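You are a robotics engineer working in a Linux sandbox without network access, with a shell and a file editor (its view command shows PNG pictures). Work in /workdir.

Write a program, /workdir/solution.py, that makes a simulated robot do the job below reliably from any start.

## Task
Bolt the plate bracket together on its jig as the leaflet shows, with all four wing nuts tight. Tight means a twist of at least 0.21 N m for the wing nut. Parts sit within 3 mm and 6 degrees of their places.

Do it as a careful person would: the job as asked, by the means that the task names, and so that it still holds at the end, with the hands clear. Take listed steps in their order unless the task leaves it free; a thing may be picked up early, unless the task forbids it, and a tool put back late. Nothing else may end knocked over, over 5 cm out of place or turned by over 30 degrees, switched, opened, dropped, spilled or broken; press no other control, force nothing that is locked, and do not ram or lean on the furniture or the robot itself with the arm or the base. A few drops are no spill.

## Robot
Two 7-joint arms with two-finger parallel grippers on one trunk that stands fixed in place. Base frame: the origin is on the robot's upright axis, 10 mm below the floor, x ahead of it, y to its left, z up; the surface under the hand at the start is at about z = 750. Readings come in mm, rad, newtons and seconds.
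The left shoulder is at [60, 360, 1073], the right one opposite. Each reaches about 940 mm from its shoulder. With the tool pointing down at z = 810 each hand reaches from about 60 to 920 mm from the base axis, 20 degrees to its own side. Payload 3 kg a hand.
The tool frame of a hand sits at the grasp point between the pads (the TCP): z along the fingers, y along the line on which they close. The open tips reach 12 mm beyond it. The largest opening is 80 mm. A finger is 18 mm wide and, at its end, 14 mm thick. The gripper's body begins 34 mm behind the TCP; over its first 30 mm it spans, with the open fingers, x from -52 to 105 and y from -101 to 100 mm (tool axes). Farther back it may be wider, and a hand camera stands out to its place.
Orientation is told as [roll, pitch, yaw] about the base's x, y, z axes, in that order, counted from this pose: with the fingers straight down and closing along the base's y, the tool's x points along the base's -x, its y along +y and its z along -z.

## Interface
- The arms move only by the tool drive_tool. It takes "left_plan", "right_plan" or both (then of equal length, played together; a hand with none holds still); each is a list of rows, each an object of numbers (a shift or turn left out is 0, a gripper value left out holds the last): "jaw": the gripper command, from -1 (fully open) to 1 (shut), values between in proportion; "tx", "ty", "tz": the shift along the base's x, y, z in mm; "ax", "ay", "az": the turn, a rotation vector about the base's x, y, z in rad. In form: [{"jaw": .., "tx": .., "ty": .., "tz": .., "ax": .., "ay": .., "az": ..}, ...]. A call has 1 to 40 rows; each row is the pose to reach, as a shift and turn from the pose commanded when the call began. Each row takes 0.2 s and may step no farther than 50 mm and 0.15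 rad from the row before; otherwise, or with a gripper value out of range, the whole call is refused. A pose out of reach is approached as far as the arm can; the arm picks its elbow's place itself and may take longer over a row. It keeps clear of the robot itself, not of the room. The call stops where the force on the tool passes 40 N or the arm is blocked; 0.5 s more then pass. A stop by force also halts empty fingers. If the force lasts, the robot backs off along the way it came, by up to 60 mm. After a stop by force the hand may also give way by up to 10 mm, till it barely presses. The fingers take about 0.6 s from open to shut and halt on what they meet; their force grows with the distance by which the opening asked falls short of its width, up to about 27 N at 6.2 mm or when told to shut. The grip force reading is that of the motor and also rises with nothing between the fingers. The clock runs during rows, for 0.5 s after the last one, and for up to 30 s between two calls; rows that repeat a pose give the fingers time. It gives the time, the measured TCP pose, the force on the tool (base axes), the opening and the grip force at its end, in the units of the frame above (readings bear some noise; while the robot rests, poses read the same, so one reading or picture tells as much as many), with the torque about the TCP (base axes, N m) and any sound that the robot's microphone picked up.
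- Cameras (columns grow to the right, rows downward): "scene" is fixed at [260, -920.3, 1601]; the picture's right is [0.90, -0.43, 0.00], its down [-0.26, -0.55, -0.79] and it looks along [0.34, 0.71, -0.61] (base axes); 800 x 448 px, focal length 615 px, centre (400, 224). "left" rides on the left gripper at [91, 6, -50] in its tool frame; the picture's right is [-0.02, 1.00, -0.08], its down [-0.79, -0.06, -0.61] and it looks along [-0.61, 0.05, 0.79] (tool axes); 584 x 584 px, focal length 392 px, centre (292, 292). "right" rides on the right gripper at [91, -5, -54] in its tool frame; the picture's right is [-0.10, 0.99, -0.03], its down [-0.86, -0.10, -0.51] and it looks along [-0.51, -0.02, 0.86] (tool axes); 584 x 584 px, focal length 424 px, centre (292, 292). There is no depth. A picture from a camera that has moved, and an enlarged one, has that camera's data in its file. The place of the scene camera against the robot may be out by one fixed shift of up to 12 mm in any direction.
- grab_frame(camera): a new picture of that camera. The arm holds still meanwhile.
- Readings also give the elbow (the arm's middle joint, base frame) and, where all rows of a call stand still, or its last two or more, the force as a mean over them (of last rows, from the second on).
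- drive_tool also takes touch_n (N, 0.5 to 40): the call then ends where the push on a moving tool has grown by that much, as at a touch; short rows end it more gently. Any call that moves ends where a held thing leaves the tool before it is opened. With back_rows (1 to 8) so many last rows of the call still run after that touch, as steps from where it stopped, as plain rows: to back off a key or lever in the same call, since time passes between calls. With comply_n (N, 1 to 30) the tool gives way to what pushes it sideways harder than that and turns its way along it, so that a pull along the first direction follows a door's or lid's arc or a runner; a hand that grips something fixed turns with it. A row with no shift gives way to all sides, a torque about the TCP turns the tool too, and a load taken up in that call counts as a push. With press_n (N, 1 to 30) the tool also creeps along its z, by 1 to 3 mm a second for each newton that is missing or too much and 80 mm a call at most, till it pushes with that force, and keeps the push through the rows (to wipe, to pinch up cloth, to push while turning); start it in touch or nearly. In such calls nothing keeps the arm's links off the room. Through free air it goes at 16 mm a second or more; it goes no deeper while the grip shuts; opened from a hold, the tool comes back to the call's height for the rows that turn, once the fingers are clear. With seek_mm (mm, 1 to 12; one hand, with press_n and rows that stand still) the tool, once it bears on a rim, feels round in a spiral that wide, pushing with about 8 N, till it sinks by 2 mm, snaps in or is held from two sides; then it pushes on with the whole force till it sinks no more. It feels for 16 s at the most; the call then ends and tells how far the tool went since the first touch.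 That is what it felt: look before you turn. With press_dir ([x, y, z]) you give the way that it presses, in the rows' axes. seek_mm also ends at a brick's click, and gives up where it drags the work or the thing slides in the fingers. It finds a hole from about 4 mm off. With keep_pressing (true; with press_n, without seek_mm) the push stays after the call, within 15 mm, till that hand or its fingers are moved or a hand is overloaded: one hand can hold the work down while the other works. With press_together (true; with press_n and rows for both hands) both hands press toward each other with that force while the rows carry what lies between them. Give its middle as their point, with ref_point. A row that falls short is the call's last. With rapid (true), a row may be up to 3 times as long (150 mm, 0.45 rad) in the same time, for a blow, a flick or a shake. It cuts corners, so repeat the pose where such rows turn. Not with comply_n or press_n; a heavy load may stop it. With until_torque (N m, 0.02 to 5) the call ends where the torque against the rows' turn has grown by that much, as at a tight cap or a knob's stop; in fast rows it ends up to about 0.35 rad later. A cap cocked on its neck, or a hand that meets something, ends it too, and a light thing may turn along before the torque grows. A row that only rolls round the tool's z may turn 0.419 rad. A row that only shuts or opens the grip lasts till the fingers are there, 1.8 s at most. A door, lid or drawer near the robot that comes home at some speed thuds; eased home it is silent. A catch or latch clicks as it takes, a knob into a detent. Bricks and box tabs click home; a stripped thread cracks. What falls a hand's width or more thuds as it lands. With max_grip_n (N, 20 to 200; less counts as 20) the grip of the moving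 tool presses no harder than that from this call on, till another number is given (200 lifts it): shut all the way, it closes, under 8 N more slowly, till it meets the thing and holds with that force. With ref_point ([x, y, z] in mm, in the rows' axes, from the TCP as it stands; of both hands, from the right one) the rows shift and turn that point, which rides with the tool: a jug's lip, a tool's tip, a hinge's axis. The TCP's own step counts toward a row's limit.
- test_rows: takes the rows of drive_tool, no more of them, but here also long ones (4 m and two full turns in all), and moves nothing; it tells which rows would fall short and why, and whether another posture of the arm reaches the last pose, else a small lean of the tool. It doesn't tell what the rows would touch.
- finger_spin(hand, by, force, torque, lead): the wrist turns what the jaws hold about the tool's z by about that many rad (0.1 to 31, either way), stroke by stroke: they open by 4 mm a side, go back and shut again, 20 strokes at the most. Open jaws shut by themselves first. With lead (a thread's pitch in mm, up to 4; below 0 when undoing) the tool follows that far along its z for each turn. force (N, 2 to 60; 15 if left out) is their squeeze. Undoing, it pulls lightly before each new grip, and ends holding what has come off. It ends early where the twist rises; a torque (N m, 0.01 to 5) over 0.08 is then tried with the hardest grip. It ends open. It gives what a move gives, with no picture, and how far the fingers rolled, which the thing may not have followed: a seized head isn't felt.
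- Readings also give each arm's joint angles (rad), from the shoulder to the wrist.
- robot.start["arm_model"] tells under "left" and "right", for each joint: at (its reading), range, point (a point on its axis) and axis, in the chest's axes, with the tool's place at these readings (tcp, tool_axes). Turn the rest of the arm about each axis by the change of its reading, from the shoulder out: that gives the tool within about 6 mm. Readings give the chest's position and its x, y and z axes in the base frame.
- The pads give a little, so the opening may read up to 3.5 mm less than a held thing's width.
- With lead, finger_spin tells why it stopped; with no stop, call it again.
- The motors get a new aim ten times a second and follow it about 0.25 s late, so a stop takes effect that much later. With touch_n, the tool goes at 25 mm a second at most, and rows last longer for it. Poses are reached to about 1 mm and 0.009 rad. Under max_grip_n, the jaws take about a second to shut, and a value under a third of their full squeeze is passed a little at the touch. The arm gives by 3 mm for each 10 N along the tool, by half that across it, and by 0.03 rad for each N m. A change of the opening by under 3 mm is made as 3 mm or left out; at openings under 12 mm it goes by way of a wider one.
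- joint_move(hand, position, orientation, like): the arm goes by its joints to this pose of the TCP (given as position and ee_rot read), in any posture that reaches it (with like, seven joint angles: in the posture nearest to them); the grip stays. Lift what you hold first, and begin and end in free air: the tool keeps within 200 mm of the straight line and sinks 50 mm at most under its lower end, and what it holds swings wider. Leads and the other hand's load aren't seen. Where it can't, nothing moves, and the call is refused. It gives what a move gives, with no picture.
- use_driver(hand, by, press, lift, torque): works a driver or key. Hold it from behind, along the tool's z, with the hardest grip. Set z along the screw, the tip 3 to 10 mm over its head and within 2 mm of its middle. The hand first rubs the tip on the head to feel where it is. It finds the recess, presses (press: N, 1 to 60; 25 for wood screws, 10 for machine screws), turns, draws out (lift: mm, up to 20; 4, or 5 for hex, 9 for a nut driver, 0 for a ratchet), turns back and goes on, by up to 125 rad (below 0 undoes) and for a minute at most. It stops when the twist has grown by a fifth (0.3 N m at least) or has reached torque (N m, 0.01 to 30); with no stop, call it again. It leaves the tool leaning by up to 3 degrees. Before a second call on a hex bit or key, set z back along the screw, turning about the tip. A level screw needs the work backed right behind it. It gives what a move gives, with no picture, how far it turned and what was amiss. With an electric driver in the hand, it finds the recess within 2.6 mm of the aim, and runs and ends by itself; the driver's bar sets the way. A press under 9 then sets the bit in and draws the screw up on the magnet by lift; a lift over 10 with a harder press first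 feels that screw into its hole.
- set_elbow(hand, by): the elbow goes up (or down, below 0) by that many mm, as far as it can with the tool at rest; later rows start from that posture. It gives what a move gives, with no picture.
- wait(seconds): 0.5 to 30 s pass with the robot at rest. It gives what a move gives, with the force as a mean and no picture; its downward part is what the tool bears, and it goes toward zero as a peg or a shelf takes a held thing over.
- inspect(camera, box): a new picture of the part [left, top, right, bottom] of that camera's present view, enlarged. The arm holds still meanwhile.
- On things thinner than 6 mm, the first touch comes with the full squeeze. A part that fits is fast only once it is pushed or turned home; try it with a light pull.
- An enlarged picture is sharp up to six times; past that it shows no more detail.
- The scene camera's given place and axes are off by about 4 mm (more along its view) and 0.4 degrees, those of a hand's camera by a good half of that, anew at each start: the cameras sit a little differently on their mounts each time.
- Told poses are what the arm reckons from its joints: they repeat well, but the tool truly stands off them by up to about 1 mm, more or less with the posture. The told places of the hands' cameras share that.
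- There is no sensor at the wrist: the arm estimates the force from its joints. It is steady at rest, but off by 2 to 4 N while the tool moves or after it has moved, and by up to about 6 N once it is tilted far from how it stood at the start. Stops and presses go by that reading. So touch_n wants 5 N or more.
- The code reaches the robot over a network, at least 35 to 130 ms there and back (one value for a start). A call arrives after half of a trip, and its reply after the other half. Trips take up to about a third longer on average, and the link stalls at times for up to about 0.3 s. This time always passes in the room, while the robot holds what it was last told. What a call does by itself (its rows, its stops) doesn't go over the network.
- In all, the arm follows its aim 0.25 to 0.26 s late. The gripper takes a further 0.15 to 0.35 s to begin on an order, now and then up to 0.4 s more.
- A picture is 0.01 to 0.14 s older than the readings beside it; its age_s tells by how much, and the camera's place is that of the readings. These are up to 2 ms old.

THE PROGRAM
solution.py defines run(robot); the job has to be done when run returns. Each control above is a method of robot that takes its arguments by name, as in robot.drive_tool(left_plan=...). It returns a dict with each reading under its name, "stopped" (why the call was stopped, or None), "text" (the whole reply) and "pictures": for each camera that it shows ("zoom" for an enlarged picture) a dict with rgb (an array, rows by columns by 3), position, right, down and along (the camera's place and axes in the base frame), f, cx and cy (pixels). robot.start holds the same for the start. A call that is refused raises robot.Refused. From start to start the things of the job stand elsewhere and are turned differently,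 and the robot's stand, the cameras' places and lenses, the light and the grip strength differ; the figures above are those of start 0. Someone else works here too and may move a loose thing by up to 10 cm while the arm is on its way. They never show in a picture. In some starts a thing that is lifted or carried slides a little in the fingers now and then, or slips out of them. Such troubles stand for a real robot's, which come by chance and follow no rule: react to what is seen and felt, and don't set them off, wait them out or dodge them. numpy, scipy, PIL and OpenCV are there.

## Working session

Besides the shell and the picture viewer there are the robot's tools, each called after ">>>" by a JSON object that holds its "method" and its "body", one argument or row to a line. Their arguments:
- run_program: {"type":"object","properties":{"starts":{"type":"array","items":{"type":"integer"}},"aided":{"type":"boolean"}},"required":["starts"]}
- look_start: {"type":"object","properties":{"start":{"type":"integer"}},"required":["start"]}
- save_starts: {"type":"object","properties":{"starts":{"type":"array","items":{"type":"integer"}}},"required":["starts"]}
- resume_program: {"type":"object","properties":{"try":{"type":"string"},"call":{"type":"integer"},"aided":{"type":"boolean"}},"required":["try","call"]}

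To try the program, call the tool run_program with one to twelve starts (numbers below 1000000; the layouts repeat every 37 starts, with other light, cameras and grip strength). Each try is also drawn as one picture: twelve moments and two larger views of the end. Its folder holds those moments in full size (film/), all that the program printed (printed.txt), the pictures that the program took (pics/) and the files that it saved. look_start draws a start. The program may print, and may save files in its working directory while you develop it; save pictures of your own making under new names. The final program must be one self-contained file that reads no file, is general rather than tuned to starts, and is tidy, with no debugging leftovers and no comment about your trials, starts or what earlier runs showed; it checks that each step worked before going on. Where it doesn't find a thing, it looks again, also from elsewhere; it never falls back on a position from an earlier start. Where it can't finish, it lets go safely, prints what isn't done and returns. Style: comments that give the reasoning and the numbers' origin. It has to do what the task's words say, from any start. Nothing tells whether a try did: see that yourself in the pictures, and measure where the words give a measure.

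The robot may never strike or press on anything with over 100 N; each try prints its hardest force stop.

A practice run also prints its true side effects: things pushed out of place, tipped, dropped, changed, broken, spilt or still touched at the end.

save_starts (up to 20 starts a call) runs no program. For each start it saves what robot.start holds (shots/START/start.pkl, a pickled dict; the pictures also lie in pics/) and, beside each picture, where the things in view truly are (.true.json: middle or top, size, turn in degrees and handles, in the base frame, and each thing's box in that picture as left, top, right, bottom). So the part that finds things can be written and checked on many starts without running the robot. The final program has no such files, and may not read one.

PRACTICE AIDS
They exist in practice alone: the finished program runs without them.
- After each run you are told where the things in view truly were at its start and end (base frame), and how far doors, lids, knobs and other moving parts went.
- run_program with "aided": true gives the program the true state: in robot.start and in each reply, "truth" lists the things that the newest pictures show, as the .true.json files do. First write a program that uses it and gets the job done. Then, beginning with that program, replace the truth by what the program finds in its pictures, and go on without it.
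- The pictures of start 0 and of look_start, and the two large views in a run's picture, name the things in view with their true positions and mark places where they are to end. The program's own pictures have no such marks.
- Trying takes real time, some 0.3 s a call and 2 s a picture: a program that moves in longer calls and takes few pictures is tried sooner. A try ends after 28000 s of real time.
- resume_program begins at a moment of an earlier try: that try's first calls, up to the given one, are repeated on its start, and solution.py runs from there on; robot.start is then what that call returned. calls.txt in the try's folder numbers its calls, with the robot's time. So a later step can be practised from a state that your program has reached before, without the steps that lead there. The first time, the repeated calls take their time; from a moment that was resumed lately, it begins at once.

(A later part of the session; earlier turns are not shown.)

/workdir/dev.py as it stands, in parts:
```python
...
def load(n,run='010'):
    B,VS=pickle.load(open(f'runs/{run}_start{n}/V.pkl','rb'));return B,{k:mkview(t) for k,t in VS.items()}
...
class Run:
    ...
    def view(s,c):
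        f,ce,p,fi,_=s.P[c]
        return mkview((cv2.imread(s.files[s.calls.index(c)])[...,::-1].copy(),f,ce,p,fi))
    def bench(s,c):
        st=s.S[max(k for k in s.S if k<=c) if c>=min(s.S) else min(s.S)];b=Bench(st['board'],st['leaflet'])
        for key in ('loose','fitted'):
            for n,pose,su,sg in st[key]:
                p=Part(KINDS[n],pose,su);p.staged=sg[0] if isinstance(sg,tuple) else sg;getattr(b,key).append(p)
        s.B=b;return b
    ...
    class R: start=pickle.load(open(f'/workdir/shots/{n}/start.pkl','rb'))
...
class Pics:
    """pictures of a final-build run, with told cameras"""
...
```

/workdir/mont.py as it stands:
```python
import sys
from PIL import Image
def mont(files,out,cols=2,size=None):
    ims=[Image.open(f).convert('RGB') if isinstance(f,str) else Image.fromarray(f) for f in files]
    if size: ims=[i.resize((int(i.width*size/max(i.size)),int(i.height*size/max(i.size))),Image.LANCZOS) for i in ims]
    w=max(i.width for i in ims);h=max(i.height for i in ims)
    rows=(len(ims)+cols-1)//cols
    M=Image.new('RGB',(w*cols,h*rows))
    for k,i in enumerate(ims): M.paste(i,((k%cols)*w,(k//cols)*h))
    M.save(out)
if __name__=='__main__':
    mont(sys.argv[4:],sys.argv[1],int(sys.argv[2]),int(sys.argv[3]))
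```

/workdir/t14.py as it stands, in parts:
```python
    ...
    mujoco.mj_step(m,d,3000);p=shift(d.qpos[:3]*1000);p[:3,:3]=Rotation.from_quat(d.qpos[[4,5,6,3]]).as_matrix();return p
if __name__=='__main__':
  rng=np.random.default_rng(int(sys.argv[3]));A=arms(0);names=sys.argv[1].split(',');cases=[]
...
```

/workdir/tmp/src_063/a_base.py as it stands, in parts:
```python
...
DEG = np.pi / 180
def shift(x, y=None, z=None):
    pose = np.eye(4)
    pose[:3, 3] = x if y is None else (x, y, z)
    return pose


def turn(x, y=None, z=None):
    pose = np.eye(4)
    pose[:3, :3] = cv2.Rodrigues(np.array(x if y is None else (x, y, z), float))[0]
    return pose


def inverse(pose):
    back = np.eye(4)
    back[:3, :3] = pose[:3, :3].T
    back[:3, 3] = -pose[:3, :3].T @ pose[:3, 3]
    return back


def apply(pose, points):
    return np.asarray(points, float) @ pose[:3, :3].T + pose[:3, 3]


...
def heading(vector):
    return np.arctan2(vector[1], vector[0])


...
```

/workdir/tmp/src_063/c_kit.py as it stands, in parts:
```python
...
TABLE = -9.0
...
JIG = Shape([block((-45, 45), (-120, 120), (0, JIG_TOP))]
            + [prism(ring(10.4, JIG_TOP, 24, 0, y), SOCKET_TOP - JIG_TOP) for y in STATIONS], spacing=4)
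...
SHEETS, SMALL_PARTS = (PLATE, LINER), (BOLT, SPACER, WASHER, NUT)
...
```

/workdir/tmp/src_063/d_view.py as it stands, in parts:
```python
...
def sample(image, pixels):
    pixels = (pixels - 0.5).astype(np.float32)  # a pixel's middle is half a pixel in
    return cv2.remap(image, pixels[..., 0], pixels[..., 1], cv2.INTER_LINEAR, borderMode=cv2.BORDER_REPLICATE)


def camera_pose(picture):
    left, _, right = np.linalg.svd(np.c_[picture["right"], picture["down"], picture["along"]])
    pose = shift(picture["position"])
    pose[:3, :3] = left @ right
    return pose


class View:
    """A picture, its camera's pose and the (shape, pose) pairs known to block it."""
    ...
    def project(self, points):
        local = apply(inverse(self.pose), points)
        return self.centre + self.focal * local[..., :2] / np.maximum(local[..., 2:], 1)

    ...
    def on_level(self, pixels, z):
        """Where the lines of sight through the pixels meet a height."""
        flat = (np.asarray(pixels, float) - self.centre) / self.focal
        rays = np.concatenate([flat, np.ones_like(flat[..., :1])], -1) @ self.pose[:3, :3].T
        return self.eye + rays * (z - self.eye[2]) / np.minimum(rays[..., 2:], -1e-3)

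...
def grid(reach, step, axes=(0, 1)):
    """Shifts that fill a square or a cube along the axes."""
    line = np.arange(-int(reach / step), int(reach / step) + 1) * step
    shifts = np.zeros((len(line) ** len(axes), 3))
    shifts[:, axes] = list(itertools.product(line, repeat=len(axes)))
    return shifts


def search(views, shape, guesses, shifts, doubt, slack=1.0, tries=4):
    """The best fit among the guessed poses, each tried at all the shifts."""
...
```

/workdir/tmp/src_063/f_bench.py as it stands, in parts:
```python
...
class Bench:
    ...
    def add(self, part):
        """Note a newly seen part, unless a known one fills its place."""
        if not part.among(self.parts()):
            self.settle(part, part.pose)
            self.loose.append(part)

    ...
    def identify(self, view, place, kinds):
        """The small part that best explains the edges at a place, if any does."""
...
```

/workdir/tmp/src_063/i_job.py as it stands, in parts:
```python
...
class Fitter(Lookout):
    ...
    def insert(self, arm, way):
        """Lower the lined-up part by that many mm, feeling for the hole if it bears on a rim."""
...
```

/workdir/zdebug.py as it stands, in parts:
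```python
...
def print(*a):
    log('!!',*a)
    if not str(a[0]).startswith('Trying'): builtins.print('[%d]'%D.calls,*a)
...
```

View /workdir/tmp/m.jpg

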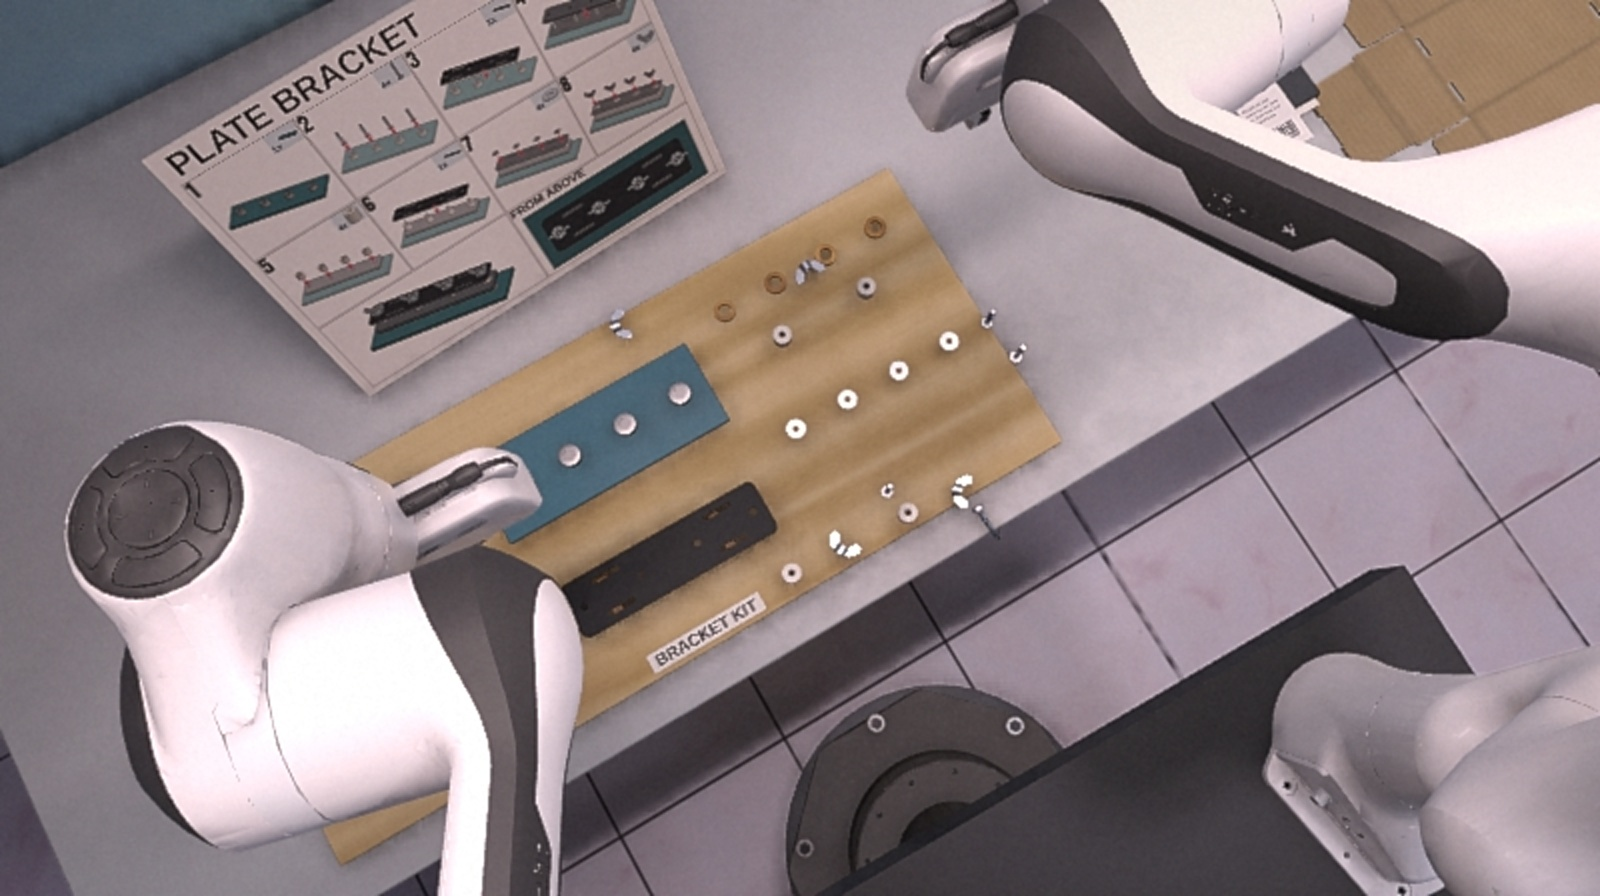

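```bash
cd /workdir && cat > tmp/a.py <<'E'
import sys; sys.path.insert(0,'/workdir')
from dev import *
P=Pics('067_start30')
print(len(P.files),len(P.calls))
pt=np.array([390,-164,738.])
hits=[]
for i,(f,J) in enumerate(zip(P.files,P.J)):
    pose=camera_pose(J); l=apply(inverse(pose),pt); px=np.array([J['cx'],J['cy']])+J['f']*l[:2]/l[2]
    if (px>0).all() and (px<768).all() and l[2]>0: hits.append((i,P.calls[i],round(J['f']),px.round(),l[2].round()))
for h in hits[:30]: print(h)
print(len(hits))
ims=[]
for h in hits[:12]:
    im=cv2.imread(P.files[h[0]].replace('.json','.png')); cv2.putText(im,str(h[1]),(5,30),0,1,(255,0,255),2); cv2.circle(im,tuple(int(x) for x in h[3]),40,(0,255,0),1); ims.append(cv2.resize(im,(450,450)))
while len(ims)%4: ims.append(ims[0]*0)
cv2.imwrite('tmp/m.jpg',np.vstack([np.hstack(ims[i:i+4]) for i in range(0,len(ims),4)]))
E
python3 tmp/a.py
```

```text
1149 1149
(37, 75, 802, array([527., 353.]), np.float64(347.0))
(38, 76, 2530, array([489.,  35.]), np.float64(347.0))
(39, 77, 2530, array([405., 216.]), np.float64(347.0))
(46, 87, 837, array([390.,  80.]), np.float64(291.0))
(116, 281, 802, array([476., 666.]), np.float64(456.0))
(118, 284, 919, array([177., 510.]), np.float64(393.0))
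(119, 285, 2530, array([336., 368.]), np.float64(393.0))
(121, 289, 970, array([476., 735.]), np.float64(461.0))
(122, 291, 966, array([439., 487.]), np.float64(383.0))
(123, 293, 804, array([767., 715.]), np.float64(473.0))
(129, 301, 896, array([676., 579.]), np.float64(409.0))
(168, 375, 804, array([319.,  60.]), np.float64(286.0))
(169, 376, 2115, array([225., 208.]), np.float64(286.0))
(176, 386, 840, array([ 72., 258.]), np.float64(328.0))
(199, 425, 815, array([ 32., 641.]), np.float64(447.0))
(220, 467, 802, array([526., 350.]), np.float64(346.0))
(221, 468, 2530, array([394., 207.]), np.float64(347.0))
(227, 477, 970, array([504., 123.]), np.float64(306.0))
(267, 553, 886, array([297., 731.]), np.float64(473.0))
(268, 555, 916, array([177., 511.]), np.float64(391.0))
(269, 556, 2530, array([339., 392.]), np.float64(392.0))
(271, 560, 970, array([478., 736.]), np.float64(460.0))
(272, 562, 974, array([440., 489.]), np.float64(384.0))
(278, 571, 899, array([676., 580.]), np.float64(410.0))
(320, 647, 802, array([317.,  59.]), np.float64(285.0))
(321, 648, 2115, array([232., 211.]), np.float64(286.0))
(326, 656, 837, array([ 73., 259.]), np.float64(329.0))
(351, 700, 818, array([ 31., 640.]), np.float64(449.0))
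(372, 742, 919, array([516., 460.]), np.float64(376.0))
(373, 743, 2530, array([410., 266.]), np.float64(376.0))
95
```

View /workdir/tmp/m.jpg

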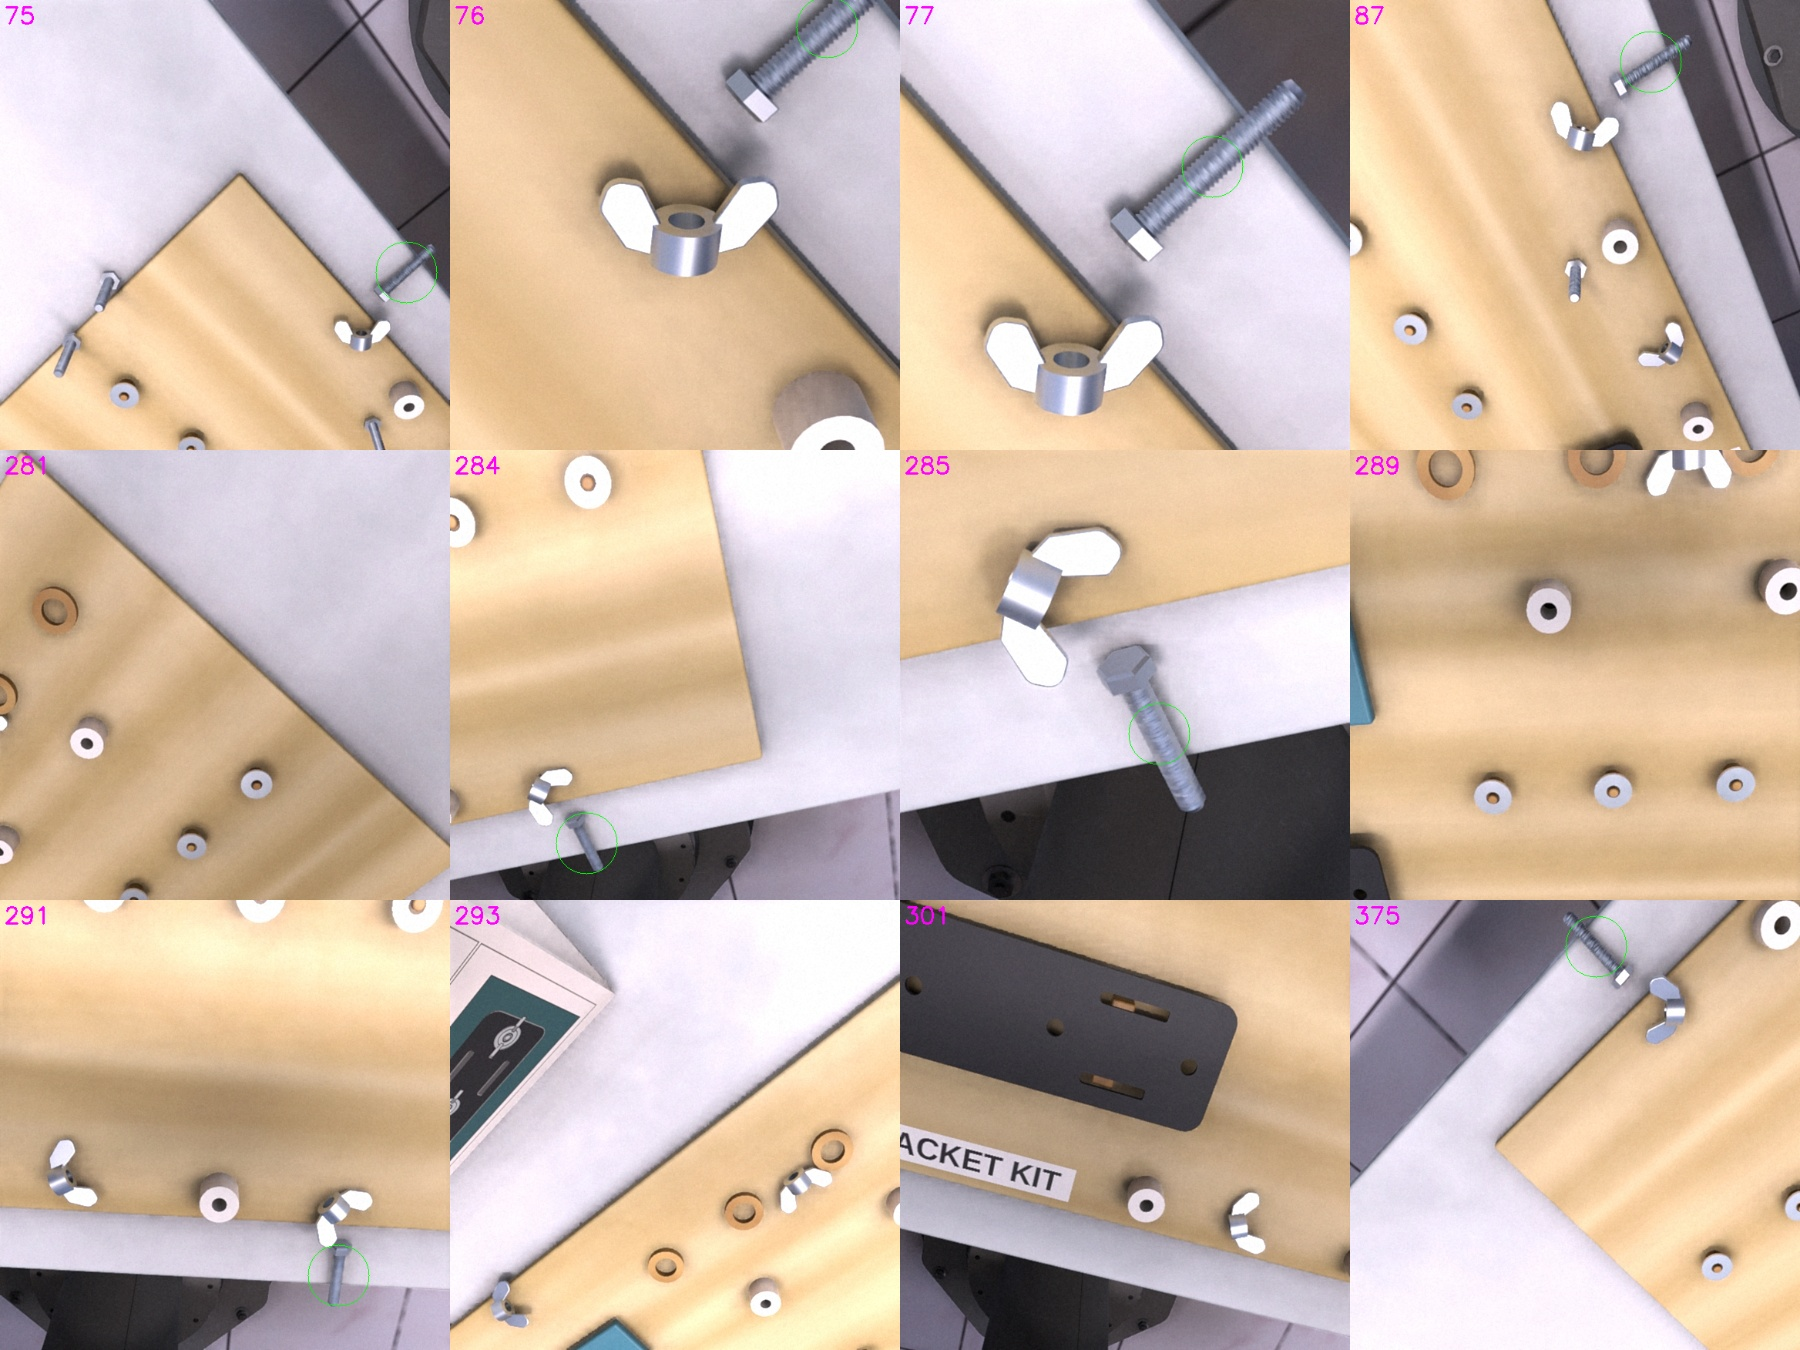

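```bash
cd /workdir && python3 - <<'E'
import json
d=json.load(open('shots/30/pics/000_scene.true.json'))
print(type(d), d.keys() if isinstance(d,dict) else len(d))
for f in ('left','right'):
    d=json.load(open(f'shots/30/pics/000_{f}.true.json'))
    for t in (d if isinstance(d,list) else d.get('things',d)): print(f,t['name'],t['centre'],t['size'],t['yaw'])
E
cat runs/067_start30/calls.txt | head -5
```

```text
<class 'dict'> dict_keys(['time_s', 'things'])
left slim bracket plate [505.0, 119.0, 759.0] [208.0, 56.0, 3.0] 91.0
left grey felt liner [590.0, 322.0, 760.0] [208.0, 56.0, 5.0] 171.0
left slim bracket plate [594.0, 439.0, 759.0] [208.0, 56.0, 3.0] 12.0
left long bolt [562.0, -264.0, 763.0] [10.0, 12.0, 39.0] 59.0
left white spacer [649.0, -175.0, 751.0] [18.0, 18.0, 16.0] 44.0
left wide washer [558.0, -45.0, 754.0] [18.0, 18.0, 2.0] 107.0
left long bolt [519.0, -273.0, 754.0] [10.0, 12.0, 39.0] 50.0
left white spacer [438.0, 25.0, 751.0] [18.0, 18.0, 16.0] -156.0
left wide washer [559.0, -103.0, 754.0] [18.0, 18.0, 2.0] -66.0
left long bolt [463.0, -93.0, 763.0] [10.0, 12.0, 39.0] -163.0
left white spacer [435.0, -99.0, 751.0] [18.0, 18.0, 16.0] -108.0
left wide washer [560.0, -161.0, 754.0] [18.0, 18.0, 2.0] 87.0
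left long bolt [390.0, -164.0, 738.0] [10.0, 12.0, 39.0] -88.0
left white spacer [646.0, -78.0, 751.0] [18.0, 18.0, 16.0] 99.0
left wide washer [562.0, -219.0, 754.0] [18.0, 18.0, 2.0] -78.0
left wing nut [734.0, 56.0, 750.0] [32.0, 13.0, 17.0] -8.0
right slim bracket plate [505.0, 119.0, 759.0] [208.0, 56.0, 3.0] 91.0
right grey felt liner [590.0, 322.0, 760.0] [208.0, 56.0, 5.0] 171.0
right slim bracket plate [594.0, 439.0, 759.0] [208.0, 56.0, 3.0] 12.0
right long bolt [562.0, -264.0, 763.0] [10.0, 12.0, 39.0] 59.0
right white spacer [649.0, -175.0, 751.0] [18.0, 18.0, 16.0] 44.0
right wide washer [558.0, -45.0, 754.0] [18.0, 18.0, 2.0] 107.0
right long bolt [519.0, -273.0, 754.0] [10.0, 12.0, 39.0] 50.0
right white spacer [438.0, 25.0, 751.0] [18.0, 18.0, 16.0] -156.0
right wide washer [559.0, -103.0, 754.0] [18.0, 18.0, 2.0] -66.0
right long bolt [463.0, -93.0, 763.0] [10.0, 12.0, 39.0] -163.0
right white spacer [435.0, -99.0, 751.0] [18.0, 18.0, 16.0] -108.0
right wide washer [560.0, -161.0, 754.0] [18.0, 18.0, 2.0] 87.0
right long bolt [390.0, -164.0, 738.0] [10.0, 12.0, 39.0] -88.0
right white spacer [646.0, -78.0, 751.0] [18.0, 18.0, 16.0] 99.0
right wide washer [562.0, -219.0, 754.0] [18.0, 18.0, 2.0] -78.0
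right wing nut [734.0, 56.0, 750.0] [32.0, 13.0, 17.0] -8.0
1 3.3 s drive_tool
2 5.1 s drive_tool
3 5.2 s inspect
4 14.6 s drive_tool
5 14.7 s inspect
```

```bash
cd /workdir && cat > tmp/a.py <<'E'
import sys; sys.path.insert(0,'/workdir')
from dev import *
def pv(P,i):
    J=P.J[i]; return View(cv2.imread(P.files[i].replace('.json','.png'))[...,::-1].copy(),J['f'],(J['cx'],J['cy']),camera_pose(J))
def board_of(P,z=None):
    v=pv(P,0)
    guesses=[shift(720,150,z)@turn(0,0,yaw*DEG) for yaw in range(-16,17,2) for z in ((742,756) if z is None else (z,))]
    return search([v],JIG,guesses,grid(260,4),(8,8,4 if z is None else .1,.002,.002,.1),3,6)
if __name__=='__main__':
    P=Pics('067_start30')
    B,s=board_of(P,743);print(B,s)
    b=Bench(B,B@shift(200,0,TABLE))
    pt=np.array([390,-164,738.]);print(apply(inverse(B),pt))
    for i in (39,119):
        v=pv(P,i)
        for edge in (-255,-270):
            import dev; dev.TABLE_EDGE=edge
            p=b.identify(v,pt,list(SMALL_PARTS))
            print(i,edge,p and (p.kind.name,p.support,apply(inverse(B),p.middle)))
E
python3 tmp/a.py
```

```text
Traceback (most recent call last):
  File "/workdir/tmp/a.py", line 11, in <module>
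    B,s=board_of(P,743);print(B,s)
        ~~~~~~~~^^^^^^^
  File "/workdir/tmp/a.py", line 7, in board_of
    guesses=[shift(720,150,z)@turn(0,0,yaw*DEG) for yaw in range(-16,17,2) for z in ((742,756) if z is None else (z,))]
                                                                                                  ^
UnboundLocalError: cannot access local variable 'z' where it is not associated with a value
```

```bash
cd /workdir && cat >> dev.py <<'E'
def pv(P,i):
    J=P.J[i]; return View(cv2.imread(P.files[i].replace('.json','.png'))[...,::-1].copy(),J['f'],(J['cx'],J['cy']),camera_pose(J))
def board_of(P,level=None):
    v=pv(P,0)
    guesses=[shift(720,150,z)@turn(0,0,yaw*DEG) for yaw in range(-16,17,2) for z in ((742,756) if level is None else (level,))]
    return search([v],JIG,guesses,grid(260,4),(8,8,4 if level is None else .1,.002,.002,.1),3,6)
E
cat > tmp/a.py <<'E'
import sys; sys.path.insert(0,'/workdir')
from dev import *
P=Pics('067_start30')
B,s=board_of(P,743);print(B,s)
b=Bench(B,B@shift(200,0,TABLE))
pt=np.array([390,-164,738.]);print(apply(inverse(B),pt))
for i in (39,119):
    v=pv(P,i)
    for edge in (-255,-270):
        import dev; dev.TABLE_EDGE=edge
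        p=b.identify(v,pt,list(SMALL_PARTS))
        print(i,edge,p and (p.kind.name,p.support,apply(inverse(B),p.middle)))
E
python3 tmp/a.py
```

```text
[[  0.999  -0.032   0.001 641.237]
 [  0.032   0.999  -0.    125.624]
 [ -0.001   0.      1.    742.97 ]
 [  0.      0.      0.      1.   ]] 0.5787164250124583
[-260.449 -281.366   -5.132]
39 -255 None
39 -270 ('bolt', np.float64(0.7182204092089957), array([-260.409, -282.17 ,   -3.461]))
119 -255 None
119 -270 ('bolt', np.float64(0.5980246047947815), array([-259.986, -281.681,   -4.075]))
```

```bash
cd /workdir && cat > tmp/a.py <<'E'
import sys; sys.path.insert(0,'/workdir')
from dev import *
names=[os.path.basename(d) for d in sorted(glob.glob('runs/06[0-4]_start*')) if os.path.exists(d+'/states.pkl')]
seen=set()
for n in names:
    lay=int(n.split('start')[1])%37
    if lay in seen: continue
    try: R=Run(n); b=R.bench(0)
    except Exception as e: continue
    seen.add(lay)
    out=[]
    for y in (-330,-200,-100,100,300):
        best=None
        for c in R.calls[:70]:
            f,ce,p,fi,_=R.P[c]
            pts=apply(b.board,[(x,y,TABLE) for x in (-300,-230)])
            l=apply(inverse(p),pts);px=ce+f*l[:,:2]/l[:,2:]
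            if (px>5).all() and (px<760).all():
                sc=np.linalg.norm(px[0]-px[1])
                if best is None or sc>best[0]: best=(sc,c)
        if best is None: out.append(None);continue
        v=R.view(best[1])
        xs=np.arange(-300,-232,.25)
        X,Y=np.meshgrid(xs,y+np.arange(-15,15,1.))
        im=sample(v.rgb,v.project(apply(b.board,np.stack([X,Y,0*X+TABLE],-1)))).astype(float).mean((0,2))
        g=np.abs(np.gradient(cv2.GaussianBlur(im[None],(0,0),2)[0]))
        out.append(xs[g.argmax()])
    print(n,lay,'yaw %.1f'%(heading(b.board[:3,0])/DEG),b.board[:3,3].round(),out)
E
python3 tmp/a.py
```

```text
060_start333 0 yaw -5.9 [797.  28. 751.] [np.float64(-264.0), np.float64(-265.25), np.float64(-265.5), np.float64(-262.5), np.float64(-272.0)]
060_start335 2 yaw 6.1 [766. 247. 757.] [np.float64(-262.25), np.float64(-278.75), np.float64(-273.75), np.float64(-262.75), np.float64(-266.25)]
060_start336 3 yaw -3.7 [710. 219. 742.] [np.float64(-271.5), np.float64(-262.5), np.float64(-238.25), np.float64(-278.5), np.float64(-264.75)]
060_start340 7 yaw 0.3 [799. 198. 755.] [np.float64(-260.75), np.float64(-290.25), np.float64(-261.5), np.float64(-300.0), np.float64(-273.5)]
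060_start341 8 yaw -6.1 [655.  55. 757.] [np.float64(-263.0), np.float64(-264.25), np.float64(-264.75), np.float64(-233.75), np.float64(-264.5)]
060_start343 10 yaw -2.9 [744. 143. 756.] [None, None, np.float64(-264.5), np.float64(-292.0), np.float64(-298.0)]
060_start344 11 yaw 1.5 [748. 151. 757.] [np.float64(-263.25), np.float64(-264.0), np.float64(-262.0), np.float64(-263.5), np.float64(-238.25)]
060_start346 13 yaw -0.7 [635. 156. 759.] [np.float64(-263.5), np.float64(-264.25), np.float64(-263.5), np.float64(-263.25), np.float64(-263.5)]
063_start371 1 yaw -1.8 [724. 194. 752.] [np.float64(-264.5), np.float64(-269.0), np.float64(-235.75), np.float64(-263.75), np.float64(-265.5)]
063_start374 4 yaw 7.0 [736. 321. 741.] [np.float64(-266.25), np.float64(-266.0), np.float64(-264.25), np.float64(-265.25), np.float64(-268.5)]
063_start376 6 yaw -2.4 [685. 209. 747.] [np.float64(-296.5), np.float64(-278.0), np.float64(-278.25), np.float64(-263.0), np.float64(-266.0)]
064_start412 5 yaw -2.0 [705. 250. 747.] [np.float64(-264.25), np.float64(-277.25), np.float64(-264.75), np.float64(-236.25), np.float64(-286.75)]
064_start416 9 yaw -0.2 [709.  92. 741.] [np.float64(-264.5), np.float64(-264.75), np.float64(-264.5), np.float64(-264.75), np.float64(-268.25)]
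064_start419 12 yaw 5.6 [633. 283. 755.] [np.float64(-263.75), np.float64(-264.0), np.float64(-263.5), np.float64(-264.5), np.float64(-266.75)]
064_start421 14 yaw -6.8 [658.  10. 744.] [np.float64(-264.0), np.float64(-264.25), np.float64(-263.75), np.float64(-250.75), np.float64(-262.25)]
064_start422 15 yaw -5.6 [585. 189. 741.] [np.float64(-284.5), np.float64(-263.75), np.float64(-266.25), np.float64(-264.0), np.float64(-263.25)]
064_start423 16 yaw -2.0 [707. 155. 741.] [np.float64(-263.0), np.float64(-263.25), np.float64(-263.25), np.float64(-233.25), np.float64(-264.75)]
064_start425 18 yaw -5.5 [745. 146. 739.] [np.float64(-262.5), np.float64(-260.25), np.float64(-282.25), np.float64(-264.75), np.float64(-254.0)]
064_start426 19 yaw -0.6 [643. 186. 743.] [np.float64(-268.75), np.float64(-264.25), np.float64(-264.0), np.float64(-233.5), np.float64(-235.75)]
```

```bash
cd /workdir && cat > tmp/a.py <<'E'
import sys; sys.path.insert(0,'/workdir')
from dev import *
P=Pics('067_start29')
B,s=board_of(P);print(B[:3,3],heading(B[:3,0])/DEG,s)
T={int(l.split()[0]):float(l.split()[1]) for l in open('runs/067_start29/calls.txt')}
# list pictures late in the run until the endless surveys
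for i,J in enumerate(P.J):
    c=P.calls[i]
    if 700<c<1060:
        v=View(np.zeros((768,768,3),np.uint8),J['f'],(J['cx'],J['cy']),camera_pose(J))
        at=apply(inverse(B),v.on_level(np.array([384,384]),B[2,3]))
        print(i,c,T[c],round(J['f']),apply(inverse(B),v.eye).round(),at[:2].round())
E
python3 tmp/a.py | awk 'NR==1 || NR>40' | head -90; ls runs/067_start29/film
```

```text
[619.997 260.084 751.044] 4.700342601179423 0.8072075886870375
273 853 1934.8 2065 [-60. -70. 322.] [-134.  -57.]
274 855 1943.7 934 [ 84. -53. 321.] [ -64. -109.]
275 856 1944.0 1934 [ 84. -53. 321.] [  11. -129.]
276 858 1953.2 912 [227. -42. 321.] [  85. -114.]
277 859 1953.5 2163 [227. -42. 321.] [152. -75.]
278 862 1971.8 805 [-286. -584.  318.] [-199. -453.]
279 865 1978.2 778 [-274.  -23.  321.] [-184.  139.]
280 867 1984.6 778 [ 34. 177. 321.] [-49.  11.]
281 870 1994.8 891 [ -92. -619.  319.] [ -65. -467.]
282 873 2005.6 830 [219. 128. 321.] [80. 19.]
283 874 2005.9 2096 [219. 128. 321.] [137. 130.]
284 876 2016.3 778 [-93. 305. 322.] [-204.  153.]
285 877 2016.5 2641 [-93. 305. 322.] [-154.   48.]
286 880 2033.0 805 [  -2. -577.  318.] [  93. -452.]
287 883 2039.2 827 [-92.  99. 322.] [-55. 266.]
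288 884 2039.4 2591 [-92.  98. 322.] [-105.  319.]
289 886 2049.2 817 [ 49. 100. 321.] [ 91. 270.]
290 887 2049.5 2831 [ 49. 101. 321.] [ 99. 415.]
291 889 2060.3 796 [-303.  425.  321.] [-132.  367.]
292 891 2064.9 934 [-59. 234. 322.] [-61. 388.]
293 893 2067.1 889 [ 75. 236. 321.] [ 84. 396.]
294 895 2070.2 883 [-156.  382.  322.] [-238.  525.]
295 897 2072.4 931 [-31. 379. 321.] [-83. 528.]
296 899 2074.5 931 [ 99. 378. 321.] [ 73. 532.]
297 901 2077.8 1446 [-24.  58. 223.] [  9. 122.]
298 903 2082.8 1654 [-38. 178. 223.] [30. 51.]
299 906 2087.7 538 [-146.  -37.  351.] [144. 117.]
300 908 2090.0 1685 [-92. -98. 224.] [ 54. -70.]
301 910 2094.2 1645 [-12.   7. 225.] [  18. -136.]
302 912 2096.2 1366 [ -9.  17. 225.] [ 18. -52.]
303 914 2101.5 1664 [-67. -89. 225.] [35. 19.]
304 916 2103.7 1695 [-61. -36. 225.] [31. 81.]
305 918 2107.9 1645 [-69.  96. 225.] [47.  7.]
306 920 2114.2 815 [ -71. -410.  321.] [-242. -365.]
307 922 2116.4 864 [  80. -389.  321.] [ -84. -371.]
308 924 2118.6 916 [ 166. -325.  340.] [  70. -374.]
309 925 2118.8 2233 [ 166. -325.  340.] [ 156. -277.]
310 927 2129.4 869 [ -65. -245.  322.] [-226. -228.]
311 928 2129.6 1934 [ -65. -245.  322.] [-119. -152.]
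312 930 2139.9 934 [  84. -224.  322.] [ -69. -232.]
313 931 2140.1 2347 [  84. -224.  321.] [ -60. -114.]
314 932 2147.0 1948 [  84. -224.  322.] [   6. -215.]
315 934 2156.4 931 [ 230. -210.  321.] [  76. -244.]
316 935 2156.6 2641 [ 230. -209.  321.] [  26. -105.]
317 937 2168.8 931 [-188.   60.  322.] [-163.  -94.]
318 939 2173.8 785 [-148. -147.  321.] [-27.  -4.]
319 940 2174.1 2802 [-148. -147.  321.] [-39. 136.]
320 941 2181.8 2050 [-148. -147.  321.] [-117.  -30.]
321 942 2189.3 1934 [-148. -146.  321.] [-137.  -23.]
322 947 2215.5 842 [141.  54. 321.] [ 113. -113.]
323 950 2223.7 808 [-272. -404.  319.] [-141. -491.]
324 951 2224.0 2242 [-272. -404.  319.] [-122. -386.]
325 952 2231.2 2016 [-272. -404.  319.] [-193. -373.]
326 955 2244.0 778 [-287.  159.  322.] [-126.   69.]
327 956 2244.2 2641 [-287.  159.  322.] [ -6. 118.]
328 957 2252.0 2831 [-287.  159.  322.] [12.  1.]
329 959 2261.0 2034 [-147.  123.  186.] [-30. 121.]
330 961 2266.3 1856 [-37. 211. 174.] [-37.  96.]
331 963 2272.4 1716 [ 51. 112. 173.] [-61. 110.]
332 965 2283.6 2270 [-122.   -5.  174.] [-34. 138.]
333 967 2290.0 778 [-146.  154.  321.] [20. 71.]
334 968 2290.3 2719 [-146.  154.  321.] [  2. -91.]
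335 969 2297.1 2831 [-146.  154.  321.] [ -31. -119.]
336 972 2310.9 805 [-123. -400.  318.] [   4. -493.]
337 975 2317.5 782 [ 24. -30. 321.] [102. 137.]
338 976 2317.7 2543 [ 24. -30. 321.] [ 23. 210.]
339 978 2328.8 778 [-276.  315.  321.] [-124.  205.]
340 981 2336.0 808 [  24. -398.  318.] [ 149. -493.]
341 982 2336.2 2081 [  24. -398.  318.] [ 129. -354.]
342 985 2352.3 782 [ 56. 299. 321.] [-61. 155.]
343 986 2352.6 2831 [ 56. 299. 321.] [-163.   45.]
344 987 2359.2 2289 [ 56. 299. 321.] [-111.  287.]
345 988 2367.1 2163 [ 56. 299. 321.] [ 23. 186.]
346 990 2377.1 1948 [-28. 376. 193.] [-104.  280.]
347 992 2381.2 1783 [-159.  366.  193.] [-63. 294.]
348 994 2385.8 785 [205. 296. 321.] [ 82. 154.]
349 995 2386.0 2347 [205. 296. 321.] [154. 127.]
350 996 2393.2 2409 [205. 296. 321.] [ 14. 302.]
351 997 2401.0 2430 [205. 296. 321.] [ 11. 286.]
352 998 2409.1 2831 [205. 296. 321.] [-43. 103.]
353 999 2416.0 2831 [205. 296. 321.] [16. 43.]
354 1000 2423.0 2831 [205. 296. 321.] [10. -0.]
355 1002 2431.7 1934 [ 98. 371. 193.] [ 16. 280.]
356 1004 2435.9 1772 [-34. 370. 192.] [ 58. 292.]
357 1006 2439.7 798 [-128.  477.  321.] [-185.  307.]
358 1007 2439.9 2270 [-128.  477.  321.] [-94. 315.]
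359 1009 2449.3 782 [ 33. 466. 322.] [-47. 301.]
360 1010 2449.5 2289 [ 33. 466. 322.] [ 22. 316.]
361 1011 2457.7 2666 [ 33. 466. 322.] [ 18. 200.]
00_0s.png
01_135s.png
02_334s.png
03_831s.png
04_1295s.png
05_1968s.png
06_2694s.png
07_3913s.png
08_4572s.png
09_5622s.png
10_6571s.png
11_8064s.png
```

```bash
cd /workdir && sed -i 's/700<c<1060/660<c<815/' tmp/a.py && python3 tmp/a.py; sed -n '745,800p' runs/067_start29/calls.txt | tr '\n' ';' | sed 's/drive_tool/d/g'
```

```text
[619.997 260.084 751.044] 4.700342601179423 0.8072075886870375
225 662 1527.3 1277 [-189. -151.  205.] [-183. -168.]
226 664 1532.2 1625 [ -96. -119.  173.] [-197. -166.]
227 666 1536.3 1675 [-217.  -65.  174.] [-169. -169.]
228 668 1541.5 1675 [-254. -198.  142.] [-174. -140.]
229 675 1551.3 1032 [-47. -97. 147.] [59. 82.]
230 682 1563.4 1296 [ 20.  58. 143.] [ -13. -127.]
231 687 1571.8 1260 [-83. -30. 139.] [106. -12.]
232 692 1582.8 1254 [-81. -45. 138.] [101.   7.]
233 697 1592.1 1260 [-82. -43. 138.] [102.   4.]
234 702 1601.3 1260 [-83. -40. 137.] [103.   0.]
235 707 1610.1 1260 [-83. -36. 137.] [101.  -4.]
236 712 1619.6 1260 [-79. -55. 136.] [94. 18.]
237 717 1627.5 1654 [ 92.  -4. 224.] [-50. -47.]
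238 719 1631.7 1635 [-20.  66. 225.] [ 22. -74.]
239 722 1650.1 1770 [  -6. -330.  170.] [  42. -234.]
240 724 1654.6 1723 [ 122. -301.  171.] [  24. -253.]
241 726 1664.0 1927 [ -64. -271.  121.] [  64. -237.]
242 733 1678.9 1429 [-192.  -88.  154.] [-173. -111.]
243 738 1685.5 1269 [-194.  -88.  208.] [-165. -109.]
244 741 1698.2 1353 [-222. -111.  173.] [-176.  -79.]
245 743 1703.2 1706 [-180.    2.  174.] [-178. -113.]
246 745 1708.9 1664 [-263. -119.  142.] [-171.  -81.]
247 752 1718.9 1014 [-40. -41. 146.] [ 46. 150.]
248 760 1732.3 1296 [ 11. 119. 142.] [ -2. -66.]
249 765 1740.3 1260 [-82.  22. 139.] [103.  59.]
250 770 1749.3 1260 [-82.  20. 138.] [103.  60.]
251 775 1758.4 1254 [-76.   0. 137.] [94. 84.]
252 780 1767.5 1260 [-67. -16. 137.] [ 78. 102.]
253 785 1778.1 1260 [-57. -27. 137.] [ 65. 115.]
254 790 1787.6 1260 [-43. -38. 136.] [ 46. 125.]
255 795 1795.5 1664 [ 62. 105. 224.] [-27. -12.]
256 797 1799.7 1645 [-69.  96. 225.] [47.  8.]
257 799 1804.5 1772 [  8.  54. 171.] [ 87. -17.]
258 801 1808.7 1749 [142.  55. 173.] [ 67. -28.]
259 803 1815.3 2081 [ -2.  22. 162.] [ 89. -16.]
260 810 1825.3 1430 [-178.   38.  121.] [-47. -16.]
745 1708.9 s inspect;746 1710.4 s d;747 1711.9 s d;748 1713.5 s d;749 1714.7 s d;750 1716.1 s d;751 1718.9 s d;752 1718.9 s inspect;753 1720.5 s d;754 1722.0 s d;755 1723.5 s d;756 1727.5 s d;757 1728.9 s d;758 1730.5 s d;759 1732.2 s d;760 1732.3 s inspect;761 1734.2 s d;762 1736.1 s d;763 1737.5 s d;764 1740.3 s d;765 1740.3 s inspect;766 1742.2 s d;767 1745.0 s d;768 1746.3 s d;769 1749.3 s d;770 1749.3 s inspect;771 1751.4 s d;772 1754.2 s d;773 1755.5 s d;774 1758.3 s d;775 1758.4 s inspect;776 1760.4 s d;777 1763.2 s d;778 1764.6 s d;779 1767.3 s d;780 1767.5 s inspect;781 1769.5 s d;782 1773.9 s d;783 1775.2 s d;784 1778.0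 s d;785 1778.1 s inspect;786 1780.1 s d;787 1783.4 s d;788 1784.8 s d;789 1787.5 s d;790 1787.6 s inspect;791 1789.4 s d;792 1792.2 s d;793 1793.5 s d;794 1795.4 s d;795 1795.5 s inspect;796 1799.6 s d;797 1799.7 s inspect;798 1804.5 s d;799 1804.5 s inspect;800 1808.6 s d;
```

```bash
cd /workdir && sed -i 's/660<c<815/802<c<853/' tmp/a.py && python3 tmp/a.py; sed -n '801,835p' runs/067_start29/calls.txt | tr '\n' ';' | sed 's/drive_tool/d/g'; python3 - <<'E'
import sys; sys.path.insert(0,'/workdir')
from dev import *
P=Pics('067_start29')
ims=[]
for i in range(258,270):
    im=cv2.imread(P.files[i].replace('.json','.png')); cv2.putText(im,str(P.calls[i]),(5,30),0,1,(255,0,255),2); ims.append(cv2.resize(im,(400,400)))
cv2.imwrite('tmp/m.jpg',np.vstack([np.hstack(ims[i:i+4]) for i in range(0,len(ims),4)]))
E
```

```text
[619.997 260.084 751.044] 4.700342601179423 0.8072075886870375
259 803 1815.3 2081 [ -2.  22. 162.] [ 89. -16.]
260 810 1825.3 1430 [-178.   38.  121.] [-47. -16.]
261 815 1831.2 1260 [-178.   38.  162.] [-76.   5.]
262 819 1849.8 1486 [-58.  18. 169.] [-109.  -12.]
263 821 1854.8 1723 [-113.  -88.  169.] [-109.   21.]
264 823 1861.4 1845 [-201.   42.  119.] [-76.   3.]
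265 835 1890.6 538 [-145.  -38.  351.] [142. 118.]
266 837 1894.9 931 [-203. -228.  321.] [-152. -377.]
267 839 1899.1 883 [-169. -391.  321.] [ -29. -309.]
268 841 1901.1 832 [ -77. -362.  295.] [ 119. -296.]
269 843 1903.9 883 [-314. -246.  321.] [-173. -165.]
270 845 1906.1 825 [-162. -267.  321.] [ -25. -157.]
271 847 1908.3 801 [ -10. -279.  321.] [ 118. -153.]
272 852 1934.6 931 [-60. -70. 322.] [-215.  -95.]
801 1808.7 s inspect;802 1815.2 s d;803 1815.3 s inspect;804 1816.7 s d;805 1818.3 s d;806 1819.8 s d;807 1821.0 s d;808 1822.8 s d;809 1825.2 s d;810 1825.3 s inspect;811 1826.3 s d;812 1827.8 s d;813 1829.2 s d;814 1831.2 s d;815 1831.2 s inspect;816 1839.3 s d;817 1848.7 s d;818 1849.7 s d;819 1849.8 s inspect;820 1854.7 s d;821 1854.8 s inspect;822 1861.3 s d;823 1861.4 s inspect;824 1862.8 s d;825 1864.4 s d;826 1866.0 s d;827 1867.1 s d;828 1868.6 s d;829 1875.2 s d;830 1881.1 s d;831 1882.0 s d;832 1884.4 s d;833 1886.7 s joint_move;834 1890.5 s d;835 1890.6 s inspect;
```

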